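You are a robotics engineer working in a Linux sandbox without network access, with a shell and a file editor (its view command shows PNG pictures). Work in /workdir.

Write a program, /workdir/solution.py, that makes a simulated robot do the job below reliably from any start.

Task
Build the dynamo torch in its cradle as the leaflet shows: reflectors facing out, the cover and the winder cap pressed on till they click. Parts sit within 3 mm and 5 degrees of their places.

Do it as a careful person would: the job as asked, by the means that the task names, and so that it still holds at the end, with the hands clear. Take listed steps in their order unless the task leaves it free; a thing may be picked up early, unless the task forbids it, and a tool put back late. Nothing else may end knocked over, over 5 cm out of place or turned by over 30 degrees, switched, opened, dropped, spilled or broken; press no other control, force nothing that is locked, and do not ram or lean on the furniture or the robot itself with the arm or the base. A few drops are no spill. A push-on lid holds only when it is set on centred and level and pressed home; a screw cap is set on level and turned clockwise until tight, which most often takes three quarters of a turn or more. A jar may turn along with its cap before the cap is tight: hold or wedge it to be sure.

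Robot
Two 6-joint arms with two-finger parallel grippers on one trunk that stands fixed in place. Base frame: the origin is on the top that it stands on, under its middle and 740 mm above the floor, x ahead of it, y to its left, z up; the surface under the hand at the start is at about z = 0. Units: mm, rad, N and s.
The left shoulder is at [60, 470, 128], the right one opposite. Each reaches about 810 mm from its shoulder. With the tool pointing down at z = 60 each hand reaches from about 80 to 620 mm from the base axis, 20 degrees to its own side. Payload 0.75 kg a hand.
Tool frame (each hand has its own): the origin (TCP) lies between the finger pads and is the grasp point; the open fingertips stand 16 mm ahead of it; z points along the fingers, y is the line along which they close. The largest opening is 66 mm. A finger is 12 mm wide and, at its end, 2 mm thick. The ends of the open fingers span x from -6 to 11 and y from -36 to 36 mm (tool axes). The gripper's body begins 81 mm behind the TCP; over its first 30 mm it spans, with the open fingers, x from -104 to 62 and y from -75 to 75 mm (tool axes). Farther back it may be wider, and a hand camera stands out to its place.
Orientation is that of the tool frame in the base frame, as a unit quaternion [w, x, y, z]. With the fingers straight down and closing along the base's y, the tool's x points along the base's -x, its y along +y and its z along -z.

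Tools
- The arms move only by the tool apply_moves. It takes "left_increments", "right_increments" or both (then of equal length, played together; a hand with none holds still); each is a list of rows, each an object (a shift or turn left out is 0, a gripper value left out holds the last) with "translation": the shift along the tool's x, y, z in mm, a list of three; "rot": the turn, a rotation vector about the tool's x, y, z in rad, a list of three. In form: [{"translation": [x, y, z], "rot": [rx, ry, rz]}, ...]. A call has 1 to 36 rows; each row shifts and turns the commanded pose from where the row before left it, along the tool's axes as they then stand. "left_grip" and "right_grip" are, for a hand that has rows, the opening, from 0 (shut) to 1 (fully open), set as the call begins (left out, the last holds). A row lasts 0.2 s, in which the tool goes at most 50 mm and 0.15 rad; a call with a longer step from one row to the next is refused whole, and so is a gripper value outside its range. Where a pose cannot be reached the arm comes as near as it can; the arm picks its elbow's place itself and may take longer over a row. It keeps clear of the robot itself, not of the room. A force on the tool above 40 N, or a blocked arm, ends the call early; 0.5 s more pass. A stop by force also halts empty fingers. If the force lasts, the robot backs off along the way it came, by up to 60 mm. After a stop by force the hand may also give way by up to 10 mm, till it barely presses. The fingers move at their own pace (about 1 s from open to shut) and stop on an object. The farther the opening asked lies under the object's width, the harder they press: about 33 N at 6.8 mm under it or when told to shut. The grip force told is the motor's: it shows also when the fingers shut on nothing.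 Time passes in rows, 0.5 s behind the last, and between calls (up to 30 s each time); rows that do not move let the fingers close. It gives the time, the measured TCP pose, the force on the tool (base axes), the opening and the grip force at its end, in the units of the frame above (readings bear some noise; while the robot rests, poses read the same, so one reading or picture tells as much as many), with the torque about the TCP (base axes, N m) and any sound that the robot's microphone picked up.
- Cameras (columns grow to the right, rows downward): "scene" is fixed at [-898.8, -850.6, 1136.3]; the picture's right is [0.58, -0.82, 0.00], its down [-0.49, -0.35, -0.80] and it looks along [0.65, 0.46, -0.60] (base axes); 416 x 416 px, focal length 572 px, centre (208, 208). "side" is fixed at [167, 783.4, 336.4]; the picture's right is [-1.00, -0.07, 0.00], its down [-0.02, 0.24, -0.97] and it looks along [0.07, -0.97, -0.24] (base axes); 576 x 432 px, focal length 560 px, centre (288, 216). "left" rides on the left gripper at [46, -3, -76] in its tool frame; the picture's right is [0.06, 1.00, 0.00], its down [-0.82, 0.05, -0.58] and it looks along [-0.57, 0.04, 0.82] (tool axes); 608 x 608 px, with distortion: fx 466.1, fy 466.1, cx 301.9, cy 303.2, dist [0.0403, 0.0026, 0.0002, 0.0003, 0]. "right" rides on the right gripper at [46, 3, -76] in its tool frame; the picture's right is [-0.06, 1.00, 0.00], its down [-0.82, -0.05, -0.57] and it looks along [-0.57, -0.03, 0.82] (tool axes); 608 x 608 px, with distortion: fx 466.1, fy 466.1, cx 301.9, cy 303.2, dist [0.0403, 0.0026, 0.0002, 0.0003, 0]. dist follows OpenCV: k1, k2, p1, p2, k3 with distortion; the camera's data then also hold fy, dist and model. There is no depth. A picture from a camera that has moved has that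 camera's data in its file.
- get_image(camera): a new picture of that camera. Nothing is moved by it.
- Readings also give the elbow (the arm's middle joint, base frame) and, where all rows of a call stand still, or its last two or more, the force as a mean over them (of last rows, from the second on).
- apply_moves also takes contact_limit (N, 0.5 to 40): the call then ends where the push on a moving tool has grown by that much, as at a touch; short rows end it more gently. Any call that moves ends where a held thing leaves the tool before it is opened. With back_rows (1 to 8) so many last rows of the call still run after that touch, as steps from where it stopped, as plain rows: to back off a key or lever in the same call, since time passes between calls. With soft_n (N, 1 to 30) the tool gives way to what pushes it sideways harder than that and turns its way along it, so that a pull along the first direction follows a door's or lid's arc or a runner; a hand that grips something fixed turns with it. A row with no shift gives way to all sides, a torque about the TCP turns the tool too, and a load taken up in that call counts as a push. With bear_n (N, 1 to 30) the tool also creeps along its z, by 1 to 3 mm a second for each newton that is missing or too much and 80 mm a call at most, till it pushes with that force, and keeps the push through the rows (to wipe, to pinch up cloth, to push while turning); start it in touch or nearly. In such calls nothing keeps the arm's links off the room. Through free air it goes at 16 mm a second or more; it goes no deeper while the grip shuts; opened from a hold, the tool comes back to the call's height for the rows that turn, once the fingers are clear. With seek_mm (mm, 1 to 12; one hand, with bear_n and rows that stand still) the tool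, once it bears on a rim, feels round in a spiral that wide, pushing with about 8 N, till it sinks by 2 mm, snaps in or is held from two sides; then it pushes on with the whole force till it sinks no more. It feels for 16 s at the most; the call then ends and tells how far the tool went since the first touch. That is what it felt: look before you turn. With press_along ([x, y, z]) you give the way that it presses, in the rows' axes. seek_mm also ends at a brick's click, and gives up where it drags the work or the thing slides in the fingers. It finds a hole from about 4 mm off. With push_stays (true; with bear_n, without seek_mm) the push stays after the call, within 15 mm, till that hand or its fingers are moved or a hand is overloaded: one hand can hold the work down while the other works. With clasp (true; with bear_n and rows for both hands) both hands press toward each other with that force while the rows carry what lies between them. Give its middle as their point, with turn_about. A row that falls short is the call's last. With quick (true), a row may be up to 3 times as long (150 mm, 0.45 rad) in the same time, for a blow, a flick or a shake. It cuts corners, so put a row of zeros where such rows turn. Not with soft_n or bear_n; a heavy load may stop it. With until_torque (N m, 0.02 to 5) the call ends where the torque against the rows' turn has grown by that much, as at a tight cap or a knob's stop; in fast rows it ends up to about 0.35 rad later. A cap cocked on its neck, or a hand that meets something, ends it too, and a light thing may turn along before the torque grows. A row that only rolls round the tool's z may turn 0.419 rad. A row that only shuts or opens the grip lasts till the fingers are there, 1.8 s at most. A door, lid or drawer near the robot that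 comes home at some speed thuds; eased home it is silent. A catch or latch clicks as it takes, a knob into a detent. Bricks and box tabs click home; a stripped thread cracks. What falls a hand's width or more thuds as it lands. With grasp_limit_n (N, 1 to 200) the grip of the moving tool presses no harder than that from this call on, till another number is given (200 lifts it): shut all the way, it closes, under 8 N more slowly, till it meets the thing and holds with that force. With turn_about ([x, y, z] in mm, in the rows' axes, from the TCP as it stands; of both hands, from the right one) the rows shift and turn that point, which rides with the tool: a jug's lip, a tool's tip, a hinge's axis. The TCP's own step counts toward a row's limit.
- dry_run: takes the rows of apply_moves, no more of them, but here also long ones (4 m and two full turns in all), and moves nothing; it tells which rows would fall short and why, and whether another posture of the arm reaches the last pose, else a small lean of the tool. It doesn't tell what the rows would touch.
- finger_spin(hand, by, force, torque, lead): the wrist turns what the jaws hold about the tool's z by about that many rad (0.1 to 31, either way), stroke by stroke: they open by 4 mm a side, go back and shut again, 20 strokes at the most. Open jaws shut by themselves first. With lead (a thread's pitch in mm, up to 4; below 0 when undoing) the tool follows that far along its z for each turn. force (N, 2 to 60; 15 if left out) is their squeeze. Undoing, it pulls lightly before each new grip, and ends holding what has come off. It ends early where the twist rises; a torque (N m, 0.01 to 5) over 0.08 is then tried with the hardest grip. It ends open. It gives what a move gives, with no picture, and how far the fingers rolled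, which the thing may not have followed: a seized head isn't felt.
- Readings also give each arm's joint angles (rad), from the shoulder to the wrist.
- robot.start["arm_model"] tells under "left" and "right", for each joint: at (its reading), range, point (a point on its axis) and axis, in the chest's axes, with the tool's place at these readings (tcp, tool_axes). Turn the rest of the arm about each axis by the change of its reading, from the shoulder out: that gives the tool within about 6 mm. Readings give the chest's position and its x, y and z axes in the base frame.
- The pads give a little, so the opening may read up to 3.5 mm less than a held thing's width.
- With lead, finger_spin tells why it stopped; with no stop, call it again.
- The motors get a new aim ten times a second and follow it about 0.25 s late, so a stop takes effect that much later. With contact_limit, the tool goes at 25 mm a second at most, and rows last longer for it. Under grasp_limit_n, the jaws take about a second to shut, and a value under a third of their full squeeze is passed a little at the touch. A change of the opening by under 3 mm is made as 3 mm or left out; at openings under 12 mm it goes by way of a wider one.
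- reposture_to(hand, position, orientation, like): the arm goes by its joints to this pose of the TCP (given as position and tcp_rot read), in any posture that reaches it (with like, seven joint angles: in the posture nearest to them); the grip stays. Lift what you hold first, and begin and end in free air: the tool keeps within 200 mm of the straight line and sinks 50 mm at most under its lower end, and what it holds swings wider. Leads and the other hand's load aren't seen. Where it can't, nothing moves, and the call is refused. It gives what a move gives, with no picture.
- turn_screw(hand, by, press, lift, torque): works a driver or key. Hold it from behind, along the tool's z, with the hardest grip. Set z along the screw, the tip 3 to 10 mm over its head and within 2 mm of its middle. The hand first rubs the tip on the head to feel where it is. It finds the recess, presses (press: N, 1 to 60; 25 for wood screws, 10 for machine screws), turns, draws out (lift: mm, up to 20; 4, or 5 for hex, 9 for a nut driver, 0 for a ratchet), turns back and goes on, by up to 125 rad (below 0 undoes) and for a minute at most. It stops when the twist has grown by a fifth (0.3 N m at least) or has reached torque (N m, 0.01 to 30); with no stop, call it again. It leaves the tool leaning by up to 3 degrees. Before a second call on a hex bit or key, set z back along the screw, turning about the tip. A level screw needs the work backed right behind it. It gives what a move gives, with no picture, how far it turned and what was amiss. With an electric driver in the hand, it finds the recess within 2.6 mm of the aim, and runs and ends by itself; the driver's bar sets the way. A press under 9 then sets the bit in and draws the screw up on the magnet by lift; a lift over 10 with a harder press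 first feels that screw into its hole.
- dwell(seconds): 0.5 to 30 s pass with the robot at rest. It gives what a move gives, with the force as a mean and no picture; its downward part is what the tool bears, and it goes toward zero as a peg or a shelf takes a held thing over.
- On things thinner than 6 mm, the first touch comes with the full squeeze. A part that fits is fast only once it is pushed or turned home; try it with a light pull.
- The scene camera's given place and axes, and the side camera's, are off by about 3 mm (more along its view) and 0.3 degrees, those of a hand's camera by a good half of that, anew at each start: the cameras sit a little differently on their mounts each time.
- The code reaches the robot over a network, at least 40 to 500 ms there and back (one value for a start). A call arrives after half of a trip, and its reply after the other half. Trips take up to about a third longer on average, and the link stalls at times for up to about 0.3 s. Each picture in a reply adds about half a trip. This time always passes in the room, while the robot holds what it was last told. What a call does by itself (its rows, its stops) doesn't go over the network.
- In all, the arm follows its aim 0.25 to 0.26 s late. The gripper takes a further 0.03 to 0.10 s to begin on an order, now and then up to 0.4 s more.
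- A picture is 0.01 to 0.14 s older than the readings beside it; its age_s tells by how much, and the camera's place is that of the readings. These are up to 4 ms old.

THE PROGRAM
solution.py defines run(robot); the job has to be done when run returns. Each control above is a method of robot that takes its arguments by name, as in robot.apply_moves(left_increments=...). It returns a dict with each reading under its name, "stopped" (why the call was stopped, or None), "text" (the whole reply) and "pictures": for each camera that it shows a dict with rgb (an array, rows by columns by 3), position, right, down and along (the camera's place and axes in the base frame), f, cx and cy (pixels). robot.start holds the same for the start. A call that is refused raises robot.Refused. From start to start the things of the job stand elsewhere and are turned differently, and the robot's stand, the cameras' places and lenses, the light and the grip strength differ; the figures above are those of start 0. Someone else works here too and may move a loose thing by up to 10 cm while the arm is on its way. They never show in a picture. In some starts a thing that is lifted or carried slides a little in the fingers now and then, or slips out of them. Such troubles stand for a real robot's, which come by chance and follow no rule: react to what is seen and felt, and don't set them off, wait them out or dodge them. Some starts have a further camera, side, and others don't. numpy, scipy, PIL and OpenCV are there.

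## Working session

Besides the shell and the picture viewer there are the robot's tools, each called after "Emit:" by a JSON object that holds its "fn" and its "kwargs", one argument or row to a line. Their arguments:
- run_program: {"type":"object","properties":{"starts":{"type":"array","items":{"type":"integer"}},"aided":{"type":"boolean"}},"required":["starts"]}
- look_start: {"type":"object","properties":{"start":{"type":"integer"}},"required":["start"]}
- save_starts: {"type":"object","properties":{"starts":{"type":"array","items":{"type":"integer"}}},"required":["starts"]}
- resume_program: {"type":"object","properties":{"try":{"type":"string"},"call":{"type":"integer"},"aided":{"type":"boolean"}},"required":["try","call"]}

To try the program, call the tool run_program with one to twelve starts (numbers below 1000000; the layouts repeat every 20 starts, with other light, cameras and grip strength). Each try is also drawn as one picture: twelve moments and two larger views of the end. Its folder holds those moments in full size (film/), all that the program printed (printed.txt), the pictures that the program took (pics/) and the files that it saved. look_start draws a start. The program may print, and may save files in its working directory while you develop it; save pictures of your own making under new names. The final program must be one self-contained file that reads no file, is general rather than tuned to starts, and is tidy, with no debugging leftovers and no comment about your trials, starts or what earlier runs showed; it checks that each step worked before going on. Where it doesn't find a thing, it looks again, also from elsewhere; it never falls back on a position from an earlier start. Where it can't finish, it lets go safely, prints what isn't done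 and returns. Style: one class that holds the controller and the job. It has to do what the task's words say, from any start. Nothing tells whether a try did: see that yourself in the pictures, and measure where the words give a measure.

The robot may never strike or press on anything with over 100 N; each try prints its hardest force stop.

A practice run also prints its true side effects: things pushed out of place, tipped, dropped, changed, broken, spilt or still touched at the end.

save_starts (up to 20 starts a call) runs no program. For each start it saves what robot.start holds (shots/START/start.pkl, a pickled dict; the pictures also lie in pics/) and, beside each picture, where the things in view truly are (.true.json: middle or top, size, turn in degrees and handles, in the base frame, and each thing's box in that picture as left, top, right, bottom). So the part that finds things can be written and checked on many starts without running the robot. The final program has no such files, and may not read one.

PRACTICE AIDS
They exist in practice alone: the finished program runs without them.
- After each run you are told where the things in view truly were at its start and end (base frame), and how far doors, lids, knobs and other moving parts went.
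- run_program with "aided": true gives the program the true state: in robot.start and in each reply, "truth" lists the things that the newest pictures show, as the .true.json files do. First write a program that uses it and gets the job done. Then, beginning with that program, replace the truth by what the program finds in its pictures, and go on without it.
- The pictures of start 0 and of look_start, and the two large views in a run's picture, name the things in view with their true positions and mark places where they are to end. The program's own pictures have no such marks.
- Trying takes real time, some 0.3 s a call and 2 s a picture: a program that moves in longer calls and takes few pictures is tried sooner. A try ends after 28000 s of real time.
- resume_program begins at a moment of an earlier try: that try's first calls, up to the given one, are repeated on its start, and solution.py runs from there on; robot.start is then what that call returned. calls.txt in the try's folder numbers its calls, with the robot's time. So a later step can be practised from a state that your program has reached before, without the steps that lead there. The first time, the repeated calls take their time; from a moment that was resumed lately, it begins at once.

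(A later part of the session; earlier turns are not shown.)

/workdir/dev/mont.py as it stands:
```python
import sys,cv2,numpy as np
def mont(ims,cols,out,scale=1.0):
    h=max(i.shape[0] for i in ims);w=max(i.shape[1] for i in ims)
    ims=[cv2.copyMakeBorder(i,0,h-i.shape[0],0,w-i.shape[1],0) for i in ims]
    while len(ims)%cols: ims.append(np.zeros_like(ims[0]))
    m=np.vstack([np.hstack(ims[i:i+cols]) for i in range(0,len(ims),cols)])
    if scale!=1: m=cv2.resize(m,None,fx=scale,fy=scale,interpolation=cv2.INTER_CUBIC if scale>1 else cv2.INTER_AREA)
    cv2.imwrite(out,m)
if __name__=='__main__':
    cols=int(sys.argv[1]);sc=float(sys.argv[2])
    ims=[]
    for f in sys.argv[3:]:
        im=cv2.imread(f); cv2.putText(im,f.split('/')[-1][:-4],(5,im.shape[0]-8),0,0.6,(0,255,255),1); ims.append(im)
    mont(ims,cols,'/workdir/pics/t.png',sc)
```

View /workdir/pics/t.png

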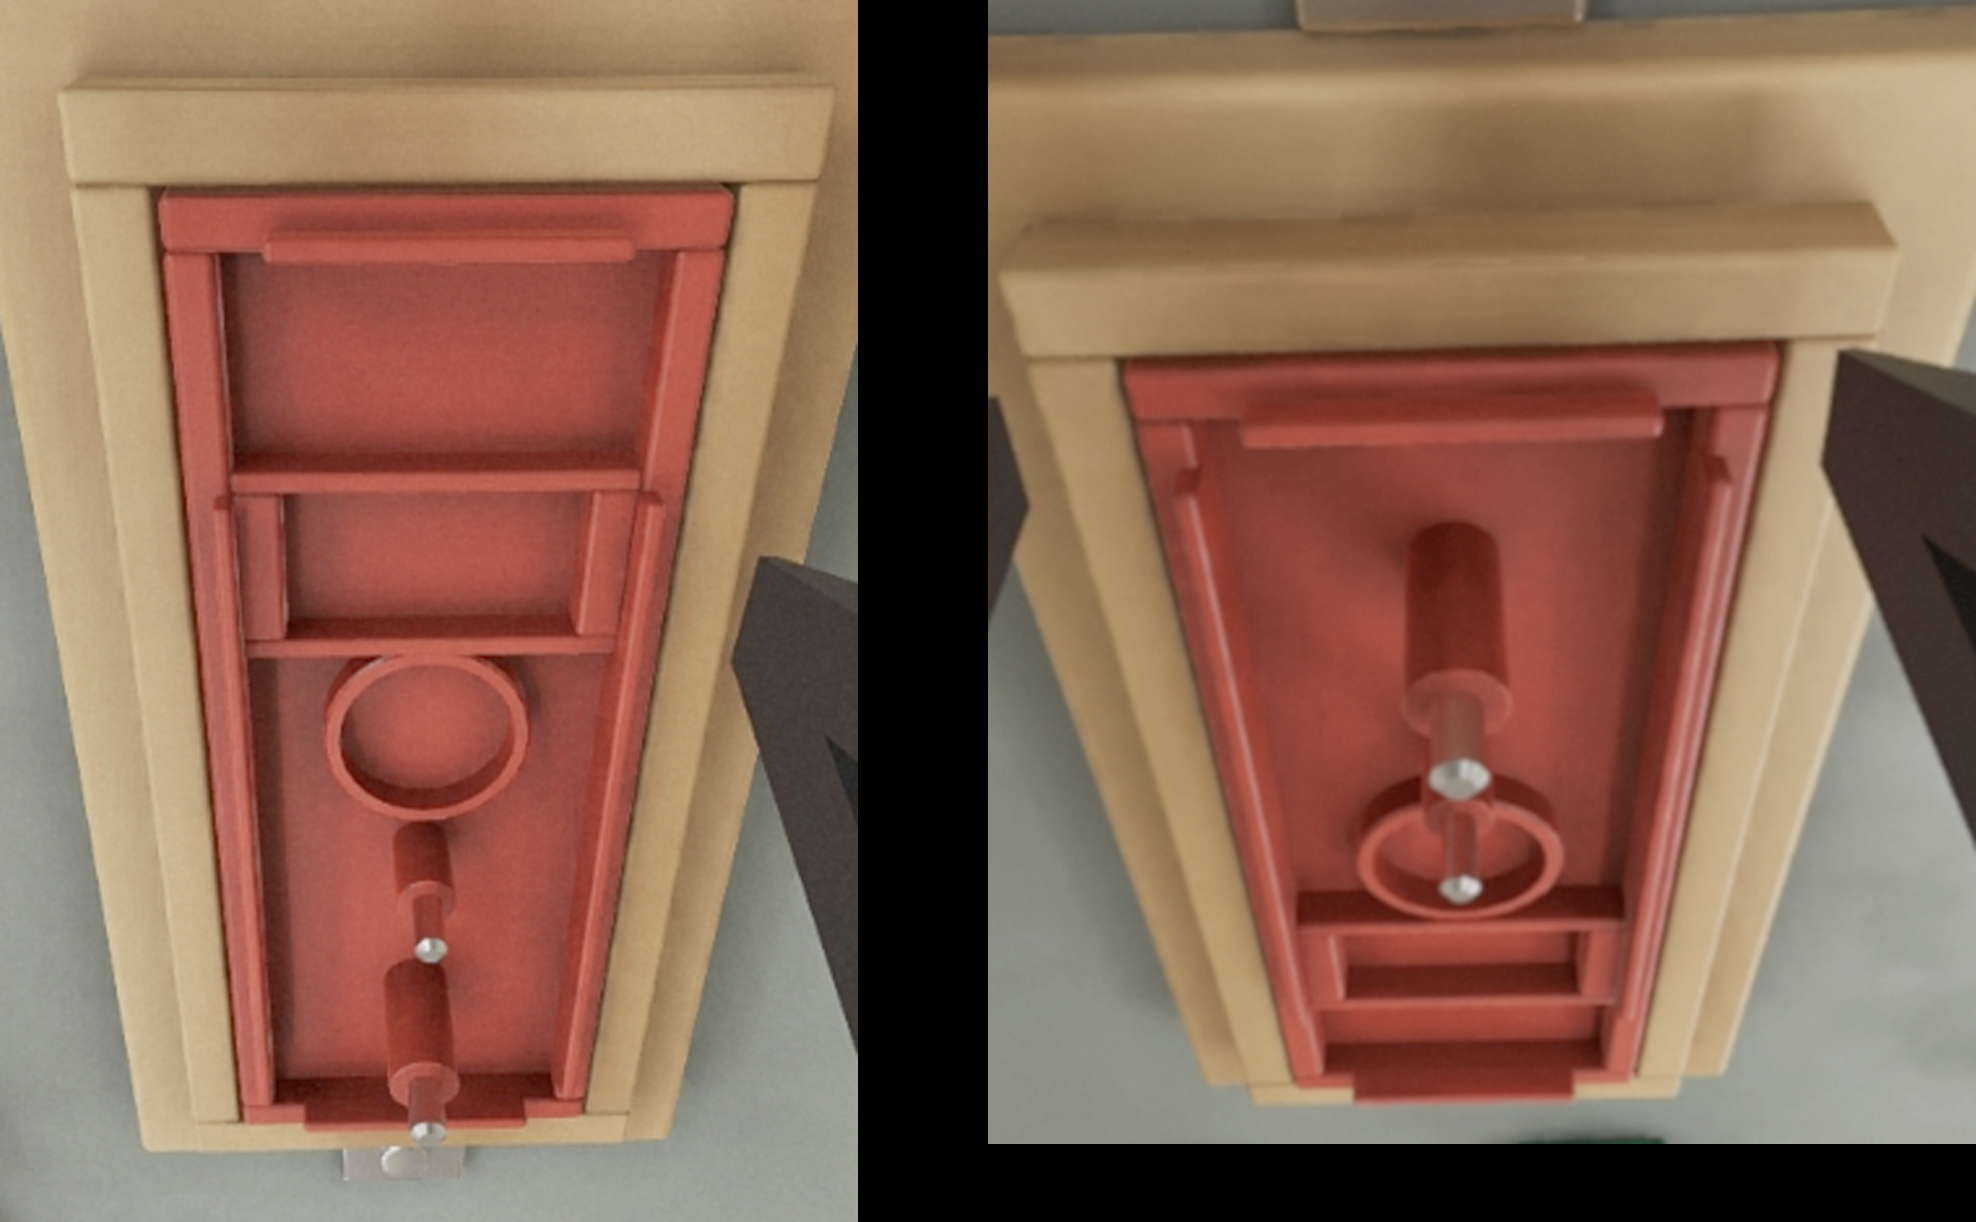

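```bash
cd /workdir; cat > dev/geo.py <<'E'
"""geometry + edge fitting core (development copy)"""
import numpy as np, cv2
from scipy.spatial.transform import Rotation
from scipy.ndimage import map_coordinates

def rot(v): return cv2.Rodrigues(np.asarray(v, float).reshape(3, 1))[0]
def rotvec(R): return Rotation.from_matrix(R).as_rotvec()
def pose(p=(0, 0, 0), R=None):
    T = np.eye(4); T[:3, 3] = p
    if R is not None: T[:3, :3] = R
    return T
def inv(T): return pose(-T[:3, :3].T @ T[:3, 3], T[:3, :3].T)
def apply(T, P): return np.asarray(P, float) @ T[:3, :3].T + T[:3, 3]
def unit(v): return v / np.maximum(np.linalg.norm(v, axis=-1, keepdims=True), 1e-12)
def twist(d): return pose(d[:3], rot(d[3:]))
def untwist(T): return np.r_[T[:3, 3], rotvec(T[:3, :3])]

def camera_pose(pic):
    R = Rotation.from_matrix(np.array([pic['right'], pic['down'], pic['along']], float).T).as_matrix()
    return pose(pic['position'], R)
def project(pic, P):
    z = np.maximum(P[..., 2], 1.0)
    x, y = P[..., 0] / z, P[..., 1] / z
    k1, k2, p1, p2, k3 = pic.get('dist', np.zeros(5))
    r2 = np.minimum(x * x + y * y, 4.0)
    g = 1 + r2 * (k1 + r2 * (k2 + r2 * k3))
    u = x * g + 2 * p1 * x * y + p2 * (r2 + 2 * x * x)
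    v = y * g + p1 * (r2 + 2 * y * y) + 2 * p2 * x * y
    return np.stack([pic['f'] * u + pic['cx'], pic.get('fy', pic['f']) * v + pic['cy']], -1)
def rays(pic, uv):
    K = np.array([[pic['f'], 0, pic['cx']], [0, pic.get('fy', pic['f']), pic['cy']], [0, 0, 1.0]])
    xy = cv2.undistortPoints(np.asarray(uv, float).reshape(-1, 1, 2), K, np.asarray(pic.get('dist', np.zeros(5)), float)).reshape(-1, 2)
    return np.c_[xy, np.ones(len(xy))]

COLOURS = dict(table=(120, 124, 112), wood=(185, 145, 92), red=(155, 48, 36), steel=(170, 165, 158), black=(32, 32, 30),
               white=(200, 197, 188), green=(40, 128, 72), yellow=(200, 165, 50), copper=(110, 58, 30), brass=(165, 120, 35),
               glass=(112, 126, 130), finger=(30, 29, 26), hole=(50, 48, 42))
MAT = {m: i for i, m in enumerate(COLOURS)}
RGB = np.array(list(COLOURS.values()), float)

def box(x0, x1, y0, y1, z0, z1, mat, bevel=0.5):
    return dict(lo=np.array([min(x0, x1), min(y0, y1), z0], float), hi=np.array([max(x0, x1), max(y0, y1), z1], float), mat=MAT[mat], bevel=bevel)
def cyl(x, r, z0, z1, mat, bevel=0.2, bore=0.0):
    return dict(c=np.array([x, 0.0]), r=r, z=(z0, z1), mat=MAT[mat], bevel=bevel, bore=bore)

def cast(solids, o, D):
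    """first hit of the rays o + t D: t, material, normal"""
    n = len(D); best = np.full(n, np.inf); mat = np.zeros(n, int); nrm = np.zeros((n, 3))
    D = np.where(np.abs(D) < 1e-9, 1e-9, D)
    def take(t, ok, N, m):
        ok = ok & (t > 0) & (t < best)
        best[ok] = t[ok]; mat[ok] = m; nrm[ok] = N[ok] if N.ndim == 2 else N
    for s in solids:
        if 'lo' in s:
            a, b = (s['lo'] - o) / D, (s['hi'] - o) / D
            near = np.minimum(a, b); k = near.argmax(1); t = near.max(1)
            take(t, t < np.maximum(a, b).min(1), -np.eye(3)[k] * np.sign(D), s['mat'])
        else:
            q = o[:2] - s['c']; d = D[:, :2]
            for z, sg in zip(s['z'], (-1.0, 1.0)):
                t = (z - o[2]) / D[:, 2]; r = np.linalg.norm(q + t[:, None] * d, axis=1)
                take(t, (r < s['r']) & (r >= s['bore']), np.array([0, 0, sg]), s['mat'])
            A = (d * d).sum(1); B = d @ q
            for r, sg in ((s['r'], -1), (s['bore'], 1)):
                if r > 0:
                    disc = B * B - A * (q @ q - r * r)
                    t = (-B + sg * np.sqrt(np.maximum(disc, 0))) / A; z = o[2] + t * D[:, 2]
                    N = np.c_[-sg * (q + t[:, None] * d) / r, np.zeros(n)]
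                    take(t, (disc > 0) & (z > s['z'][0]) & (z < s['z'][1]), N, s['mat'])
    return best, mat, nrm

def outline(solids, o, step, counts=None):
    """points on the solids' edges as seen from o: place, tangent"""
    P, T, A, B, R = [], [], [], [], []
    used = []
    def count(length):
        n = counts[len(used)] if counts else max(1, int(round(length / step)))
        used.append(n); return (np.arange(n) + 0.5) / n
    def add(p, t, a, b, r):
        P.append(p); T.append(np.broadcast_to(t, p.shape)); A.append(np.broadcast_to(a, p.shape)); B.append(np.broadcast_to(b, p.shape)); R.append(np.full(len(p), r))
    E = np.eye(3)
    for s in solids:
        if 'lo' in s:
            for k in range(3):
                i, j = (k + 1) % 3, (k + 2) % 3
                u = count(s['hi'][k] - s['lo'][k]); m = min(s['bevel'], (s['hi'][k] - s['lo'][k]) / 4)
                for si, ei in ((-1, 'lo'), (1, 'hi')):
                    for sj, ej in ((-1, 'lo'), (1, 'hi')):
                        p = np.zeros((len(u), 3)); p[:, k] = s['lo'][k] + m + u * (s['hi'][k] - s['lo'][k] - 2 * m)
                        p[:, i] = s[ei][i]; p[:, j] = s[ej][j]
                        add(p, E[k], si * E[i], sj * E[j], s['bevel'])
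        else:
            for r, sg in ((s['r'], 1), (s['bore'], -1)):
                if r <= 0: continue
                a = 2 * np.pi * count(max(2 * np.pi * r, 12 * step)); N = np.c_[np.cos(a), np.sin(a), 0 * a]
                for z, sz in zip(s['z'], (-1, 1)):
                    add(np.r_[s['c'], z] + r * N, np.cross(E[2], N), sg * N, sz * E[2], s['bevel'])
            q = o[:2] - s['c']; d = max(np.linalg.norm(q), s['r'] * 1.001); u = count(s['z'][1] - s['z'][0])
            for sg in (-1, 1):
                a = np.arctan2(q[1], q[0]) + sg * np.arccos(s['r'] / d); N = np.array([np.cos(a), np.sin(a), 0])
                add(np.r_[s['c'], s['z'][0]] + s['r'] * N + np.outer(u * (s['z'][1] - s['z'][0]), E[2]), E[2], N, N, 0.0)
    P, T, A, B, R = (np.concatenate(x) for x in (P, T, A, B, R))
    V = unit(P - o); N = unit(np.cross(V, T)); N *= np.sign((N * (A + B)).sum(1))[:, None]
    rim = ((V * A).sum(1) > 0) != ((V * B).sum(1) > 0)
    rounded = P + R[:, None] * (np.where(rim[:, None], N, unit(A + B)) - A - B)
    return P, rounded, T, used

def cast_all(bodies, D):
    """bodies: (solids, pose in the camera's frame)"""
    best = np.full(len(D), np.inf); mat = np.zeros(len(D), int); nrm = np.zeros((len(D), 3)); who = np.full(len(D), -1)
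    for i, (solids, T) in enumerate(bodies):
        t, m, N = cast(solids, inv(T)[:3, 3], D @ T[:3, :3])
        ok = t < best; best[ok] = t[ok]; mat[ok] = m[ok]; nrm[ok] = N[ok] @ T[:3, :3].T; who[ok] = i
    return best, mat, nrm, who

def visible_edges(pic, solids, T, others=(), mask=None, step=None, side_px=1.2):
    o = inv(T)[:3, 3]
    step = step or 5.0 * np.linalg.norm(o) / pic['f']
    P, Pr, tan, counts = outline(solids, o, step)
    C = apply(T, P); Tc = tan @ T[:3, :3].T
    uv = project(pic, C); h, w = pic['rgb'].shape[:2]
    idx = np.flatnonzero((C[:, 2] > 20) & (uv[:, 0] > 4) & (uv[:, 0] < w - 5) & (uv[:, 1] > 4) & (uv[:, 1] < h - 5))
    if mask is not None: idx = idx[~mask[uv[idx, 1].astype(int), uv[idx, 0].astype(int)]]
    C, Tc = C[idx], Tc[idx]; dist = np.linalg.norm(C, axis=1); V = C / dist[:, None]
    N = np.cross(V, Tc); slant = np.linalg.norm(N, axis=1); N = unit(N)
    bodies = [(solids, T)] + list(others); up = T[:3, 2]
    d = side_px / pic['f']
    t0, _, _, _ = cast_all(bodies, unit(V - 0.02 * d * N)); t1, _, _, _ = cast_all(bodies, unit(V + 0.02 * d * N))
    seen = (np.minimum(t0, t1) > dist - 0.15) & (slant > 0.25)
    ta, ma, na, wa = cast_all(bodies, unit(V - d * N)); tb, mb, nb, wb = cast_all(bodies, unit(V + d * N))
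    def shade(t, n): return np.where(np.isfinite(t), 0.62 + 0.38 * np.clip(n @ up, 0, 1), 1.0)
    sa, sb = shade(ta, na), shade(tb, nb)
    gap = np.minimum(tb, 1e4) - np.minimum(ta, 1e4)
    same = ma == mb
    sa = sa * np.where(same & (gap < -2.5), 0.8, 1); sb = sb * np.where(same & (gap > 2.5), 0.8, 1)
    diff = RGB[mb] * sb[:, None] - RGB[ma] * sa[:, None]
    keep = seen & (np.linalg.norm(diff, axis=1) > 12)
    idx = idx[keep]
    return dict(idx=idx, counts=counts, step=step, P=Pr[idx], N=N[keep] @ T[:3, :3], ma=ma[keep], mb=mb[keep], sa=sa[keep], sb=sb[keep], diff=diff[keep])

def image_normals(pic, T, e):
    C = apply(T, e['P']); uv = project(pic, C)
    N = e['N'] @ T[:3, :3].T
    t = unit(project(pic, C + 0.1 * np.cross(N, unit(C))) - uv); n = np.c_[-t[:, 1], t[:, 0]]
    n *= np.sign(((project(pic, C + 0.1 * N) - uv) * n).sum(1))[:, None]
    return C, uv, n

def profiles(img, uv, n, reach, sigma):
    s = np.arange(-reach - 3 * sigma - 1, reach + 3 * sigma + 1.01, 0.5)
    t = np.c_[-n[:, 1], n[:, 0]]
    acc = 0
    for k in (-1.5, 0, 1.5):
        xy = (uv[:, None] + s[None, :, None] * n[:, None] + k * t[:, None]).astype(np.float32)
        acc = acc + cv2.remap(img, xy[..., 0], xy[..., 1], cv2.INTER_LINEAR, borderMode=cv2.BORDER_REPLICATE)
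    from scipy.ndimage import gaussian_filter1d
    g = gaussian_filter1d(acc / 3, 2 * sigma, axis=1, order=1) * 2 * sigma * 2.5
    ok = np.abs(s) <= reach + 0.51
    return s[ok], g[:, ok]

def find_edges(img, uv, n, direction, reach, sigma=0.8, least=5.0, pull=None):
    s, g = profiles(img, uv, n, reach, sigma)
    score = np.einsum('nsc,nc->ns', g, direction)
    peak = np.zeros_like(score); c = score[:, 1:-1]
    peak[:, 1:-1] = np.where((c >= score[:, :-2]) & (c > score[:, 2:]) & (c > least), c, 0)
    k = (peak * np.exp(-0.5 * (s / (pull or reach)) ** 2)).argmax(1); i = np.arange(len(k)); ok = peak[i, k] > 0
    k = np.clip(k, 1, len(s) - 2)
    a, b, c = score[i, k - 1], score[i, k], score[i, k + 1]
    return s[k] + 0.25 * (a - c) / np.minimum(a - 2 * b + c, -1e-6) * ok, np.where(ok, b, 0)

def jacobian(pic, T, P, n):
    """image shift along n for a twist of the body about its own origin"""
    C = apply(T, P); uv = project(pic, C)
    G = np.stack([((project(pic, C + 0.01 * T[:3, k]) - uv) * n).sum(1) * 100 for k in range(3)], 1)
    return np.c_[G, np.cross(P, G)]

def direction_of(e):
    a, b = RGB[e['ma']] * e['sa'][:, None], RGB[e['mb']] * e['sb'][:, None]
    d = b - a; other = e['ma'] != e['mb']
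    m = unit(unit(a) + unit(b)); chroma = d - (d * m).sum(1, keepdims=True) * m
    coloured = other & (np.linalg.norm(chroma, axis=1) > 15)
    return unit(np.where(coloured[:, None], chroma + 0.1 * (d - chroma), d)), coloured

def refine(pic, img, solids, T, sigma0, plan, others=(), mask=None, T0=None, dbg=None):
    T0 = T if T0 is None else T0
    W0 = np.diag(1 / np.asarray(sigma0, float) ** 2)
    for reach, only_colour in plan:
        e = visible_edges(pic, solids, T, others, mask)
        if len(e['P']) < 8: return T, None
        C, uv, n = image_normals(pic, T, e)
        d, coloured = direction_of(e)
        off, sc = find_edges(img, uv, n, d, reach, sigma=max(0.8, reach / 12))
        w0 = (sc > 0) * np.minimum(1, sc / 15) * (coloured if only_colour else 1)
        goal = uv + off[:, None] * n
        for it in range(6):
            r = ((goal - project(pic, apply(T, e['P']))) * n).sum(1)
            scale = max(0.5, reach * 0.5 ** (it + 1))
            w = w0 / (1 + (r / scale) ** 2) ** 2 / max(scale, 1.0) ** 2
            J = jacobian(pic, T, e['P'], n)
            H = J.T @ (J * w[:, None])
            T = T @ twist(np.linalg.solve(H + W0, J.T @ (w * r) + W0 @ untwist(inv(T) @ T0)))
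    r = ((goal - project(pic, apply(T, e['P']))) * n).sum(1)
    return T, dict(e=e, goal=goal, n=n, w=w, r=r, sc=sc, H=H, fit=np.mean((sc > 0) & (np.abs(r) < 1.0)))

def draw(pic, T, info, s=2, img=None):
    im = cv2.resize(np.ascontiguousarray(pic['rgb'][:, :, ::-1]), None, fx=s, fy=s, interpolation=cv2.INTER_CUBIC) if img is None else img
    if img is None: im = (255 * (im / 255.) ** 0.8).astype(np.uint8)
    if info is None: return im
    uv = project(pic, apply(T, info['e']['P']))
    for p, r, sc in zip(uv, info['r'], info['sc']):
        c = (0, 255, 0) if sc > 0 and abs(r) < 1 else (255, 255, 0) if sc > 0 else (255, 0, 255)
        cv2.circle(im, tuple(((p + 0.5) * s * 16 - 8).astype(int)), 16, c, -1, cv2.LINE_AA, 4)
    return im
E
cat > dev/shellmodel.py <<'E'
from geo import *
SP=dict(bx=88,by=46,fx=78.5,fy=36.5,ix=70.5,iy=28.5,fz=19,wz=22,wx=65,wy=23,floor=14,lz=25,lxo=67,lyo=25,lye=18,ls0=-38,ls1=58,
  r1a=-42,r1b=-40,r2a=-22,r2b=-20,rz=19,cy=18,ringx=-8,ri=11.6,ro=13.4,ringz=19,p1x=12,p1r=4,p1z=27,n1r=2,n1z=37,p2x=42,p2r=5,p2z=36,n2r=2.5,n2z=46,bw=1.0,bf=0.5,bs=0.5,bz=12)
def shell(p):
    g=type('P',(),p)
    S=[box(-g.bx,g.bx,-g.by,g.by,0,g.bz,'wood',g.bw),box(-70,70,-28,28,12,g.floor,'red',g.bs)]
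    for s in (-1,1):
        S+=[box(s*g.ix,s*g.fx,-g.fy,g.fy,g.bz,g.fz,'wood',g.bf),box(-g.ix,g.ix,s*g.iy,s*g.fy,g.bz,g.fz,'wood',g.bf),
            box(s*g.wx,s*70,-28,28,g.floor,g.wz,'red',g.bs),box(-g.wx,g.wx,s*g.wy,s*28,g.floor,g.wz,'red',g.bs),
            box(s*g.wx,s*g.lxo,-g.lye,g.lye,g.wz,g.lz,'red',0.3),box(g.ls0,g.ls1,s*g.wy,s*g.lyo,g.wz,g.lz,'red',0.3),
            box(g.r1b,g.r2a,s*g.cy,s*g.wy,g.floor,g.rz,'red',0.3)]
    S+=[box(g.r1a,g.r1b,-g.wy,g.wy,g.floor,g.rz,'red',0.3),box(g.r2a,g.r2b,-g.wy,g.wy,g.floor,g.rz,'red',0.3),
        cyl(g.ringx,g.ro,g.floor,g.ringz,'red',0.1,g.ri),cyl(g.p1x,g.p1r,g.floor,g.p1z,'red'),cyl(g.p2x,g.p2r,g.floor,g.p2z,'red'),
        cyl(g.p1x,g.n1r,g.n1z-0.3,g.n1z,'steel',0),cyl(g.p2x,g.n2r,g.n2z-0.3,g.n2z,'steel',0)]
    return S
def dark_mask(pic):
    rgb=cv2.GaussianBlur(pic['rgb'],(0,0),1.5).astype(float)
    m=((rgb.max(2)<75)&(rgb[...,0]<1.5*rgb[...,1]+8)).astype(np.uint8)
    m=cv2.morphologyEx(m,cv2.MORPH_OPEN,np.ones((7,7),np.uint8))
    return cv2.dilate(m,np.ones((11,11),np.uint8))>0
E
cat > dev/a3.py <<'E'
import sys;sys.path.insert(0,'/workdir/dev')
from shellmodel import *
from mont import mont
import pickle
np.set_printoptions(precision=2, suppress=True, linewidth=170)
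log=pickle.load(open('/workdir/runs/004_start1/log.pkl','rb'))
W=pose([233.5,38,0],rot([0,0,np.radians(-91)]))
S=shell(SP);ims=[];out=[]
for i,(t,c,r,l) in enumerate(log):
    pic=r['pictures'][c];img=pic['rgb'].astype(np.float32)
    T0=inv(camera_pose(pic))@W
    T,info=refine(pic,img,S,T0,[20,20,20,.1,.1,.1],[(40,1),(25,1),(12,1),(8,1),(5,1)],mask=dark_mask(pic))
    E=W@inv(T); Cm=camera_pose(pic)
    print(i,c,'%.2f'%info['fit'],E[:3,3]-Cm[:3,3],np.degrees(rotvec(E[:3,:3]@Cm[:3,:3].T)))
    ims.append(draw(pic,T,info));out.append(T)
pickle.dump(out,open('/workdir/dev/T0.pkl','wb'))
mont([ims[i][:900,150:1050] for i in (2,10,5,23)],2,'/workdir/pics/t.png')
E
time python3 dev/a3.py
```

```text
0 left 0.40 [-1.86 -2.42 -7.56] [-3.9  -2.43 -3.85]
1 left 0.37 [ -3.77 -14.84  -2.09] [-1.08 -2.74 -4.05]
2 left 0.20 [-8.14  9.28 -9.11] [-1.93 -2.05 -3.27]
3 left 0.36 [10.56 12.89 11.33] [-2.5   2.48 -3.66]
4 left 0.27 [-13.98  10.18 -13.77] [-2.63 -4.9  -3.73]
5 left 0.20 [-13.44   4.15 -11.16] [-2.58 -4.11 -2.14]
6 left 0.29 [-13.23   1.22   6.19] [-1.85 -5.5  -3.73]
7 left 0.35 [-16.59  -1.11  13.13] [-1.68 -5.98 -3.68]
8 left 0.34 [-21.2    2.18   1.84] [-1.62 -4.82 -4.55]
9 left 0.33 [-1.97  1.27 -8.54] [-3.56 -4.73 -2.86]
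10 left 0.26 [-4.93  0.88 -1.76] [-1.26 -3.67 -4.37]
11 left 0.42 [ -7.37 -10.64  -2.41] [-1.99 -3.99 -3.94]
12 right 0.41 [-2.34  2.17 -7.63] [-1.53 -0.92  0.18]
13 right 0.26 [ 1.39  6.5  -6.99] [-2.26  0.06  0.48]
14 right 0.36 [-7.71 -5.62 -8.32] [-0.73 -2.19 -0.05]
15 right 0.44 [7.46 3.79 3.14] [-2.72  2.43  0.3 ]
16 right 0.41 [10.99  0.87 -5.95] [-1.47  1.59  0.54]
17 right 0.40 [-6.34 -0.   -8.99] [-1.39 -2.    1.09]
18 right 0.46 [-3.11  0.52 -0.05] [-2.04 -1.43  0.57]
19 right 0.49 [-3.91 -1.69  1.54] [-1.31 -2.02  0.31]
20 right 0.43 [-4.14  0.69 -6.92] [-1.82 -2.29 -0.15]
21 right 0.41 [-1.57  5.37 -5.63] [-0.11  0.82  1.51]
22 right 0.29 [ 0.08  4.37 -4.36] [-2.55 -0.5   0.74]
23 right 0.32 [ 1.21  3.06 -4.91] [-1.47  0.2   0.62]
real	0m8.722s
user	0m8.591s
sys	0m0.426s
```

View /workdir/pics/t.png

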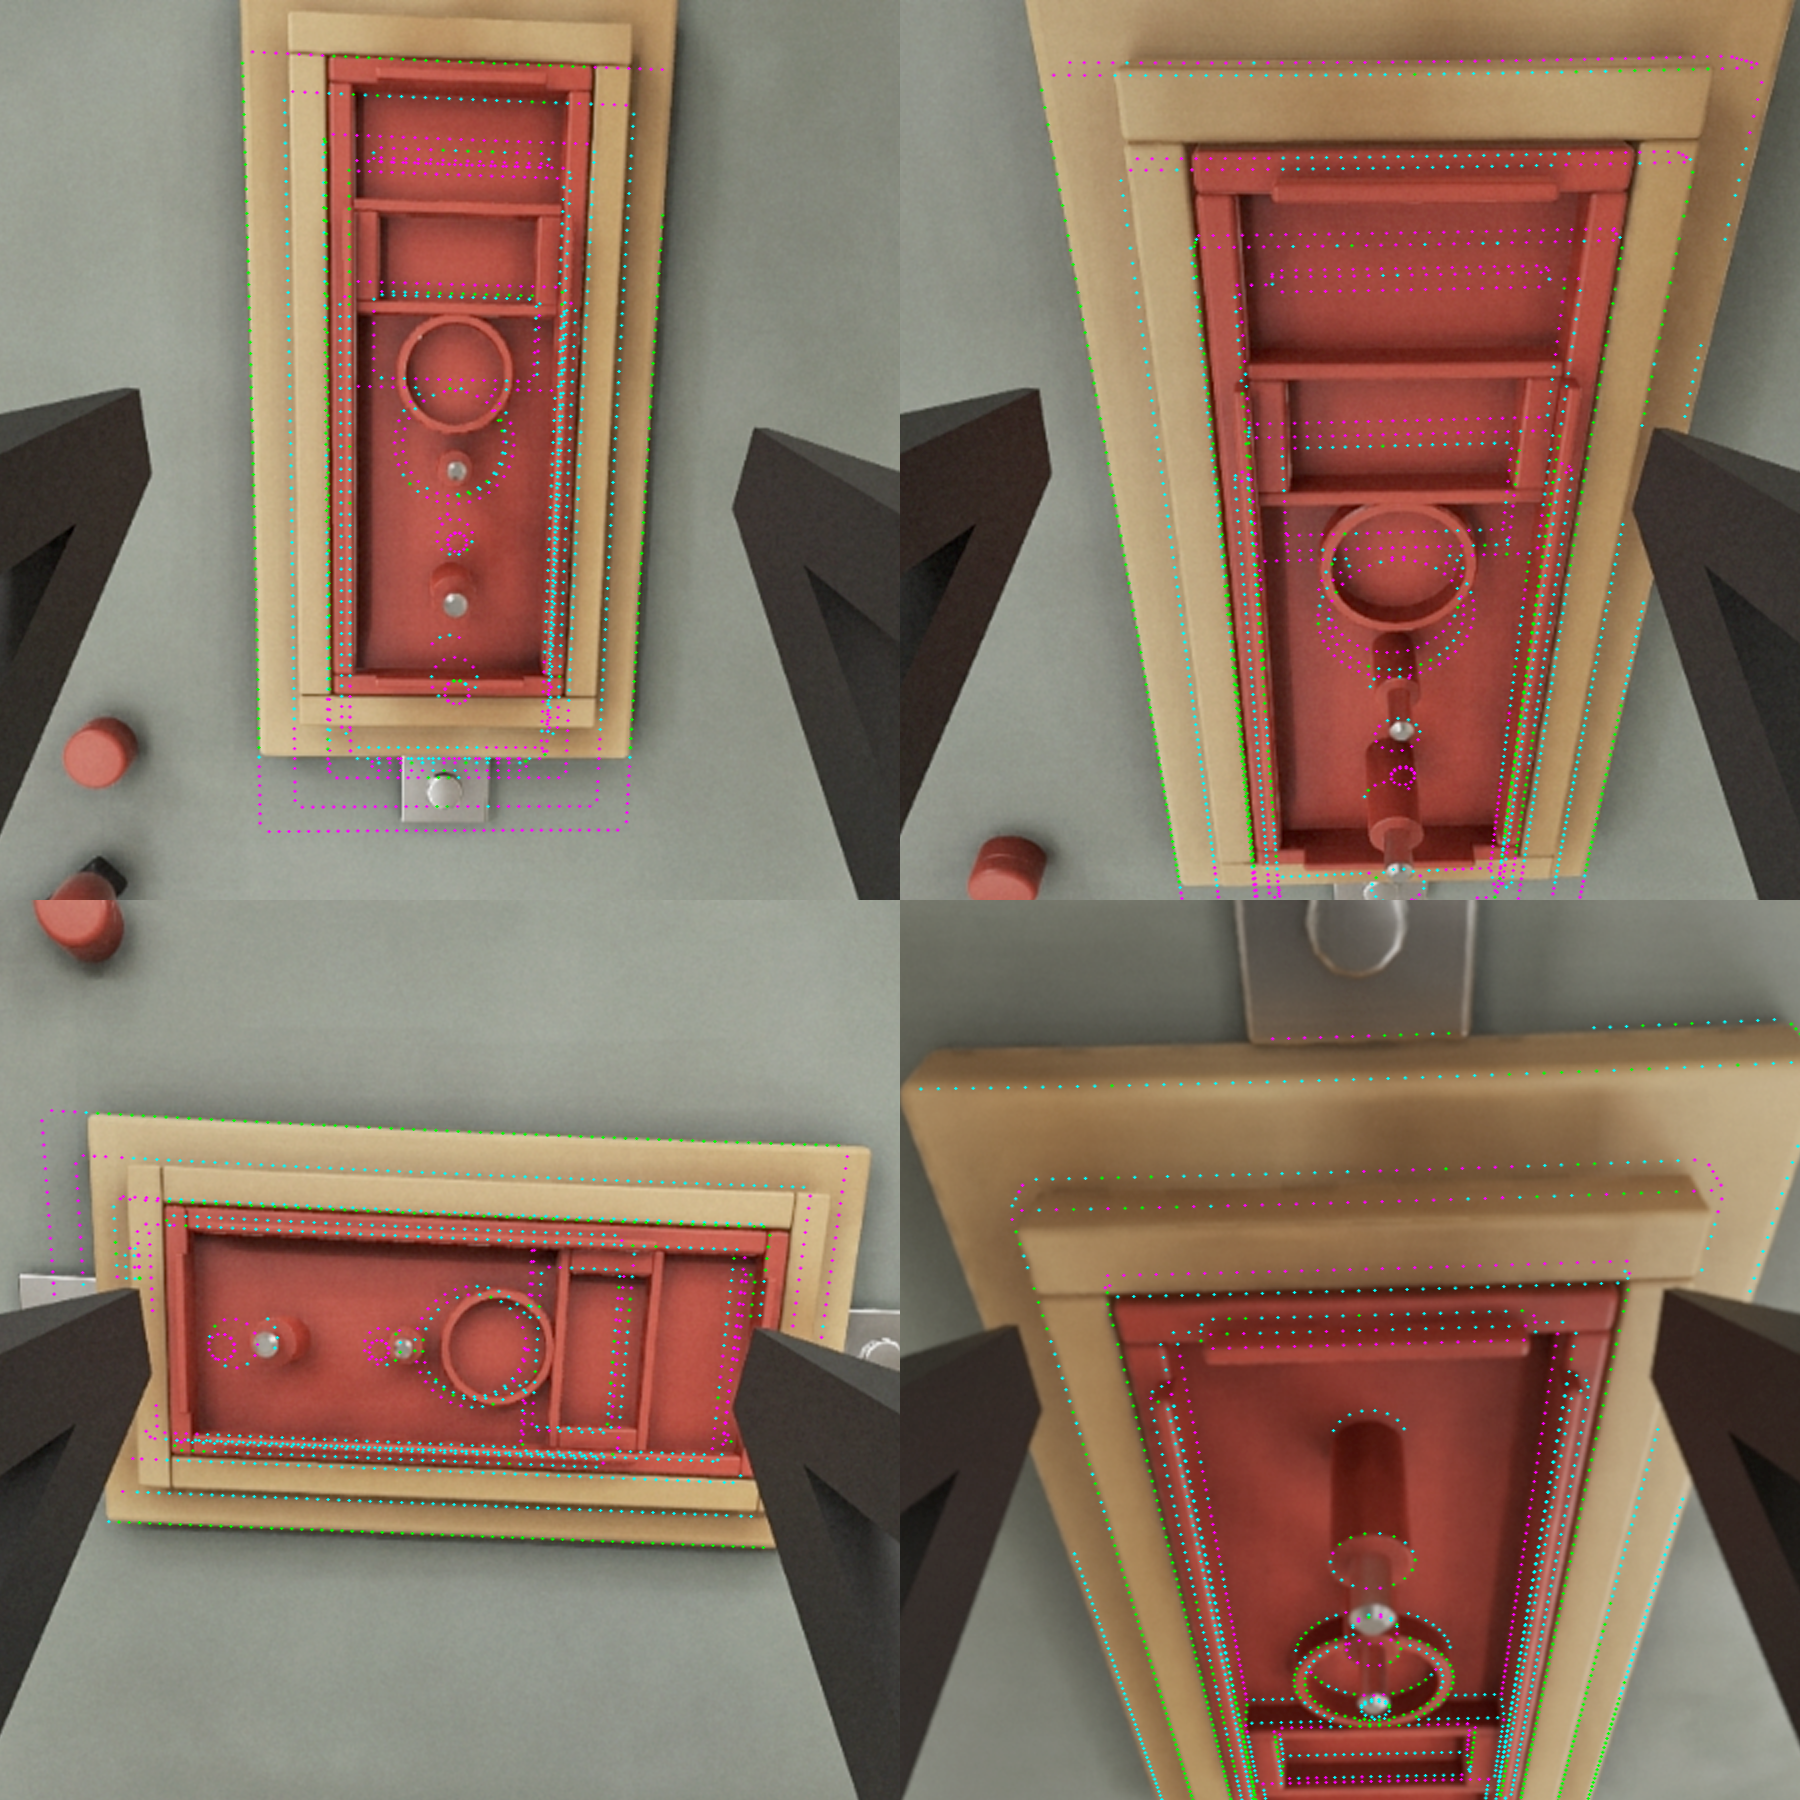

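```bash
cd /workdir; cat >> dev/shellmodel.py <<'E'
def coarse(pic,S,T,mask):
    k=4;h,w=pic['rgb'].shape[:2];pad=30
    v,u=np.mgrid[-pad:h//k+pad,-pad:w//k+pad]
    D=unit(rays(pic,np.c_[u.ravel()*k+1.5,v.ravel()*k+1.5]))
    sm=cv2.resize(pic['rgb'],None,fx=1/k,fy=1/k,interpolation=cv2.INTER_AREA).astype(np.float32)
    ok=(~mask[::k,::k]).astype(np.float32)
    red=(sm[...,0]>1.9*sm[...,1]);wood=(sm[...,0]>1.5*sm[...,2])&~red
    A=np.dstack([(red*2.-1)*ok,(wood*2.-1)*ok]).astype(np.float32)
    for it in range(2):
        t,m,_,_=cast_all([(S,T)],D);m=m.reshape(u.shape)
        B=np.dstack([m==MAT['red'],m==MAT['wood']]).astype(np.float32)
        c=cv2.matchTemplate(B,A,cv2.TM_CCORR);y,x=np.unravel_index(c.argmax(),c.shape)
        T=pose(R=rot([(y-pad)*k/pic['f'],-(x-pad)*k/pic['f'],0]))@T
    return T
E
cat > dev/a3.py <<'E'
import sys;sys.path.insert(0,'/workdir/dev')
from shellmodel import *
from mont import mont
import pickle
np.set_printoptions(precision=2, suppress=True, linewidth=170)
log=pickle.load(open('/workdir/runs/004_start1/log.pkl','rb'))
W=pose([233.5,38,0],rot([0,0,np.radians(-91)]))
S=shell(SP);ims=[];out=[]
for i,(t,c,r,l) in enumerate(log):
    pic=r['pictures'][c];img=pic['rgb'].astype(np.float32)
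    T0=coarse(pic,S,inv(camera_pose(pic))@W,dark_mask(pic))
    T,info=refine(pic,img,S,T0,[20,20,20,.1,.1,.1],[(25,1),(12,1),(8,1),(5,1)],mask=dark_mask(pic))
    E=W@inv(T); Cm=camera_pose(pic)
    print(i,c,'%.2f'%info['fit'],E[:3,3]-Cm[:3,3],np.degrees(rotvec(E[:3,:3]@Cm[:3,:3].T)))
    ims.append(draw(pic,T,info));out.append(T)
pickle.dump(out,open('/workdir/dev/T0.pkl','wb'))
mont([ims[i][:900,150:1050] for i in (2,10,5,23)],2,'/workdir/pics/t.png')
E
time python3 dev/a3.py
```

```text
0 left 0.39 [-1.88 -2.41 -7.57] [-3.9  -2.44 -3.85]
1 left 0.37 [ -3.78 -14.84  -2.09] [-1.08 -2.74 -4.05]
2 left 0.30 [ -8.76 -10.06  -9.28] [-1.98 -2.12 -3.26]
3 left 0.35 [ -9.66   2.17 -10.31] [-4.37 -4.34 -3.99]
4 left 0.43 [ 0.96 -5.18  2.08] [-2.57  0.01 -3.56]
5 left 0.39 [ 0.96 -3.39 -6.78] [-2.64 -0.31 -2.05]
6 left 0.38 [-11.14 -12.74   4.72] [-1.56 -4.79 -3.82]
7 left 0.41 [ -8.99 -13.76   3.45] [-1.87 -3.31 -3.55]
8 left 0.41 [-19.28 -14.9    1.5 ] [-1.34 -4.25 -4.59]
9 left 0.39 [-2.08 -5.96 -5.67] [-2.39 -4.81 -2.99]
10 left 0.42 [-4.57 -5.29 -5.67] [-3.71 -3.21 -3.86]
11 left 0.42 [ -7.4  -10.57  -2.43] [-2.01 -4.01 -3.94]
12 right 0.41 [-2.25  2.21 -7.59] [-1.54 -0.89  0.17]
13 right 0.36 [-3.17  1.83 -6.4 ] [-1.51 -1.51  0.27]
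14 right 0.35 [-1.84 -2.44 -7.78] [-1.27 -0.47 -0.08]
15 right 0.44 [7.44 3.8  3.13] [-2.73  2.42  0.3 ]
16 right 0.41 [10.97  0.86 -5.97] [-1.46  1.59  0.54]
17 right 0.40 [-6.34  0.   -8.99] [-1.39 -2.    1.09]
18 right 0.46 [-3.12  0.53 -0.04] [-2.04 -1.44  0.57]
19 right 0.41 [ 0.03 -1.45 -7.04] [-1.31  0.07  0.36]
20 right 0.43 [-4.16  0.76 -6.89] [-1.83 -2.3  -0.14]
21 right 0.41 [-1.53  5.4  -5.62] [-0.12  0.83  1.52]
22 right 0.29 [ 0.06  4.37 -4.36] [-2.55 -0.51  0.75]
23 right 0.32 [ 1.3   3.1  -4.87] [-1.48  0.26  0.62]
real	0m11.822s
user	0m11.694s
sys	0m0.457s
```

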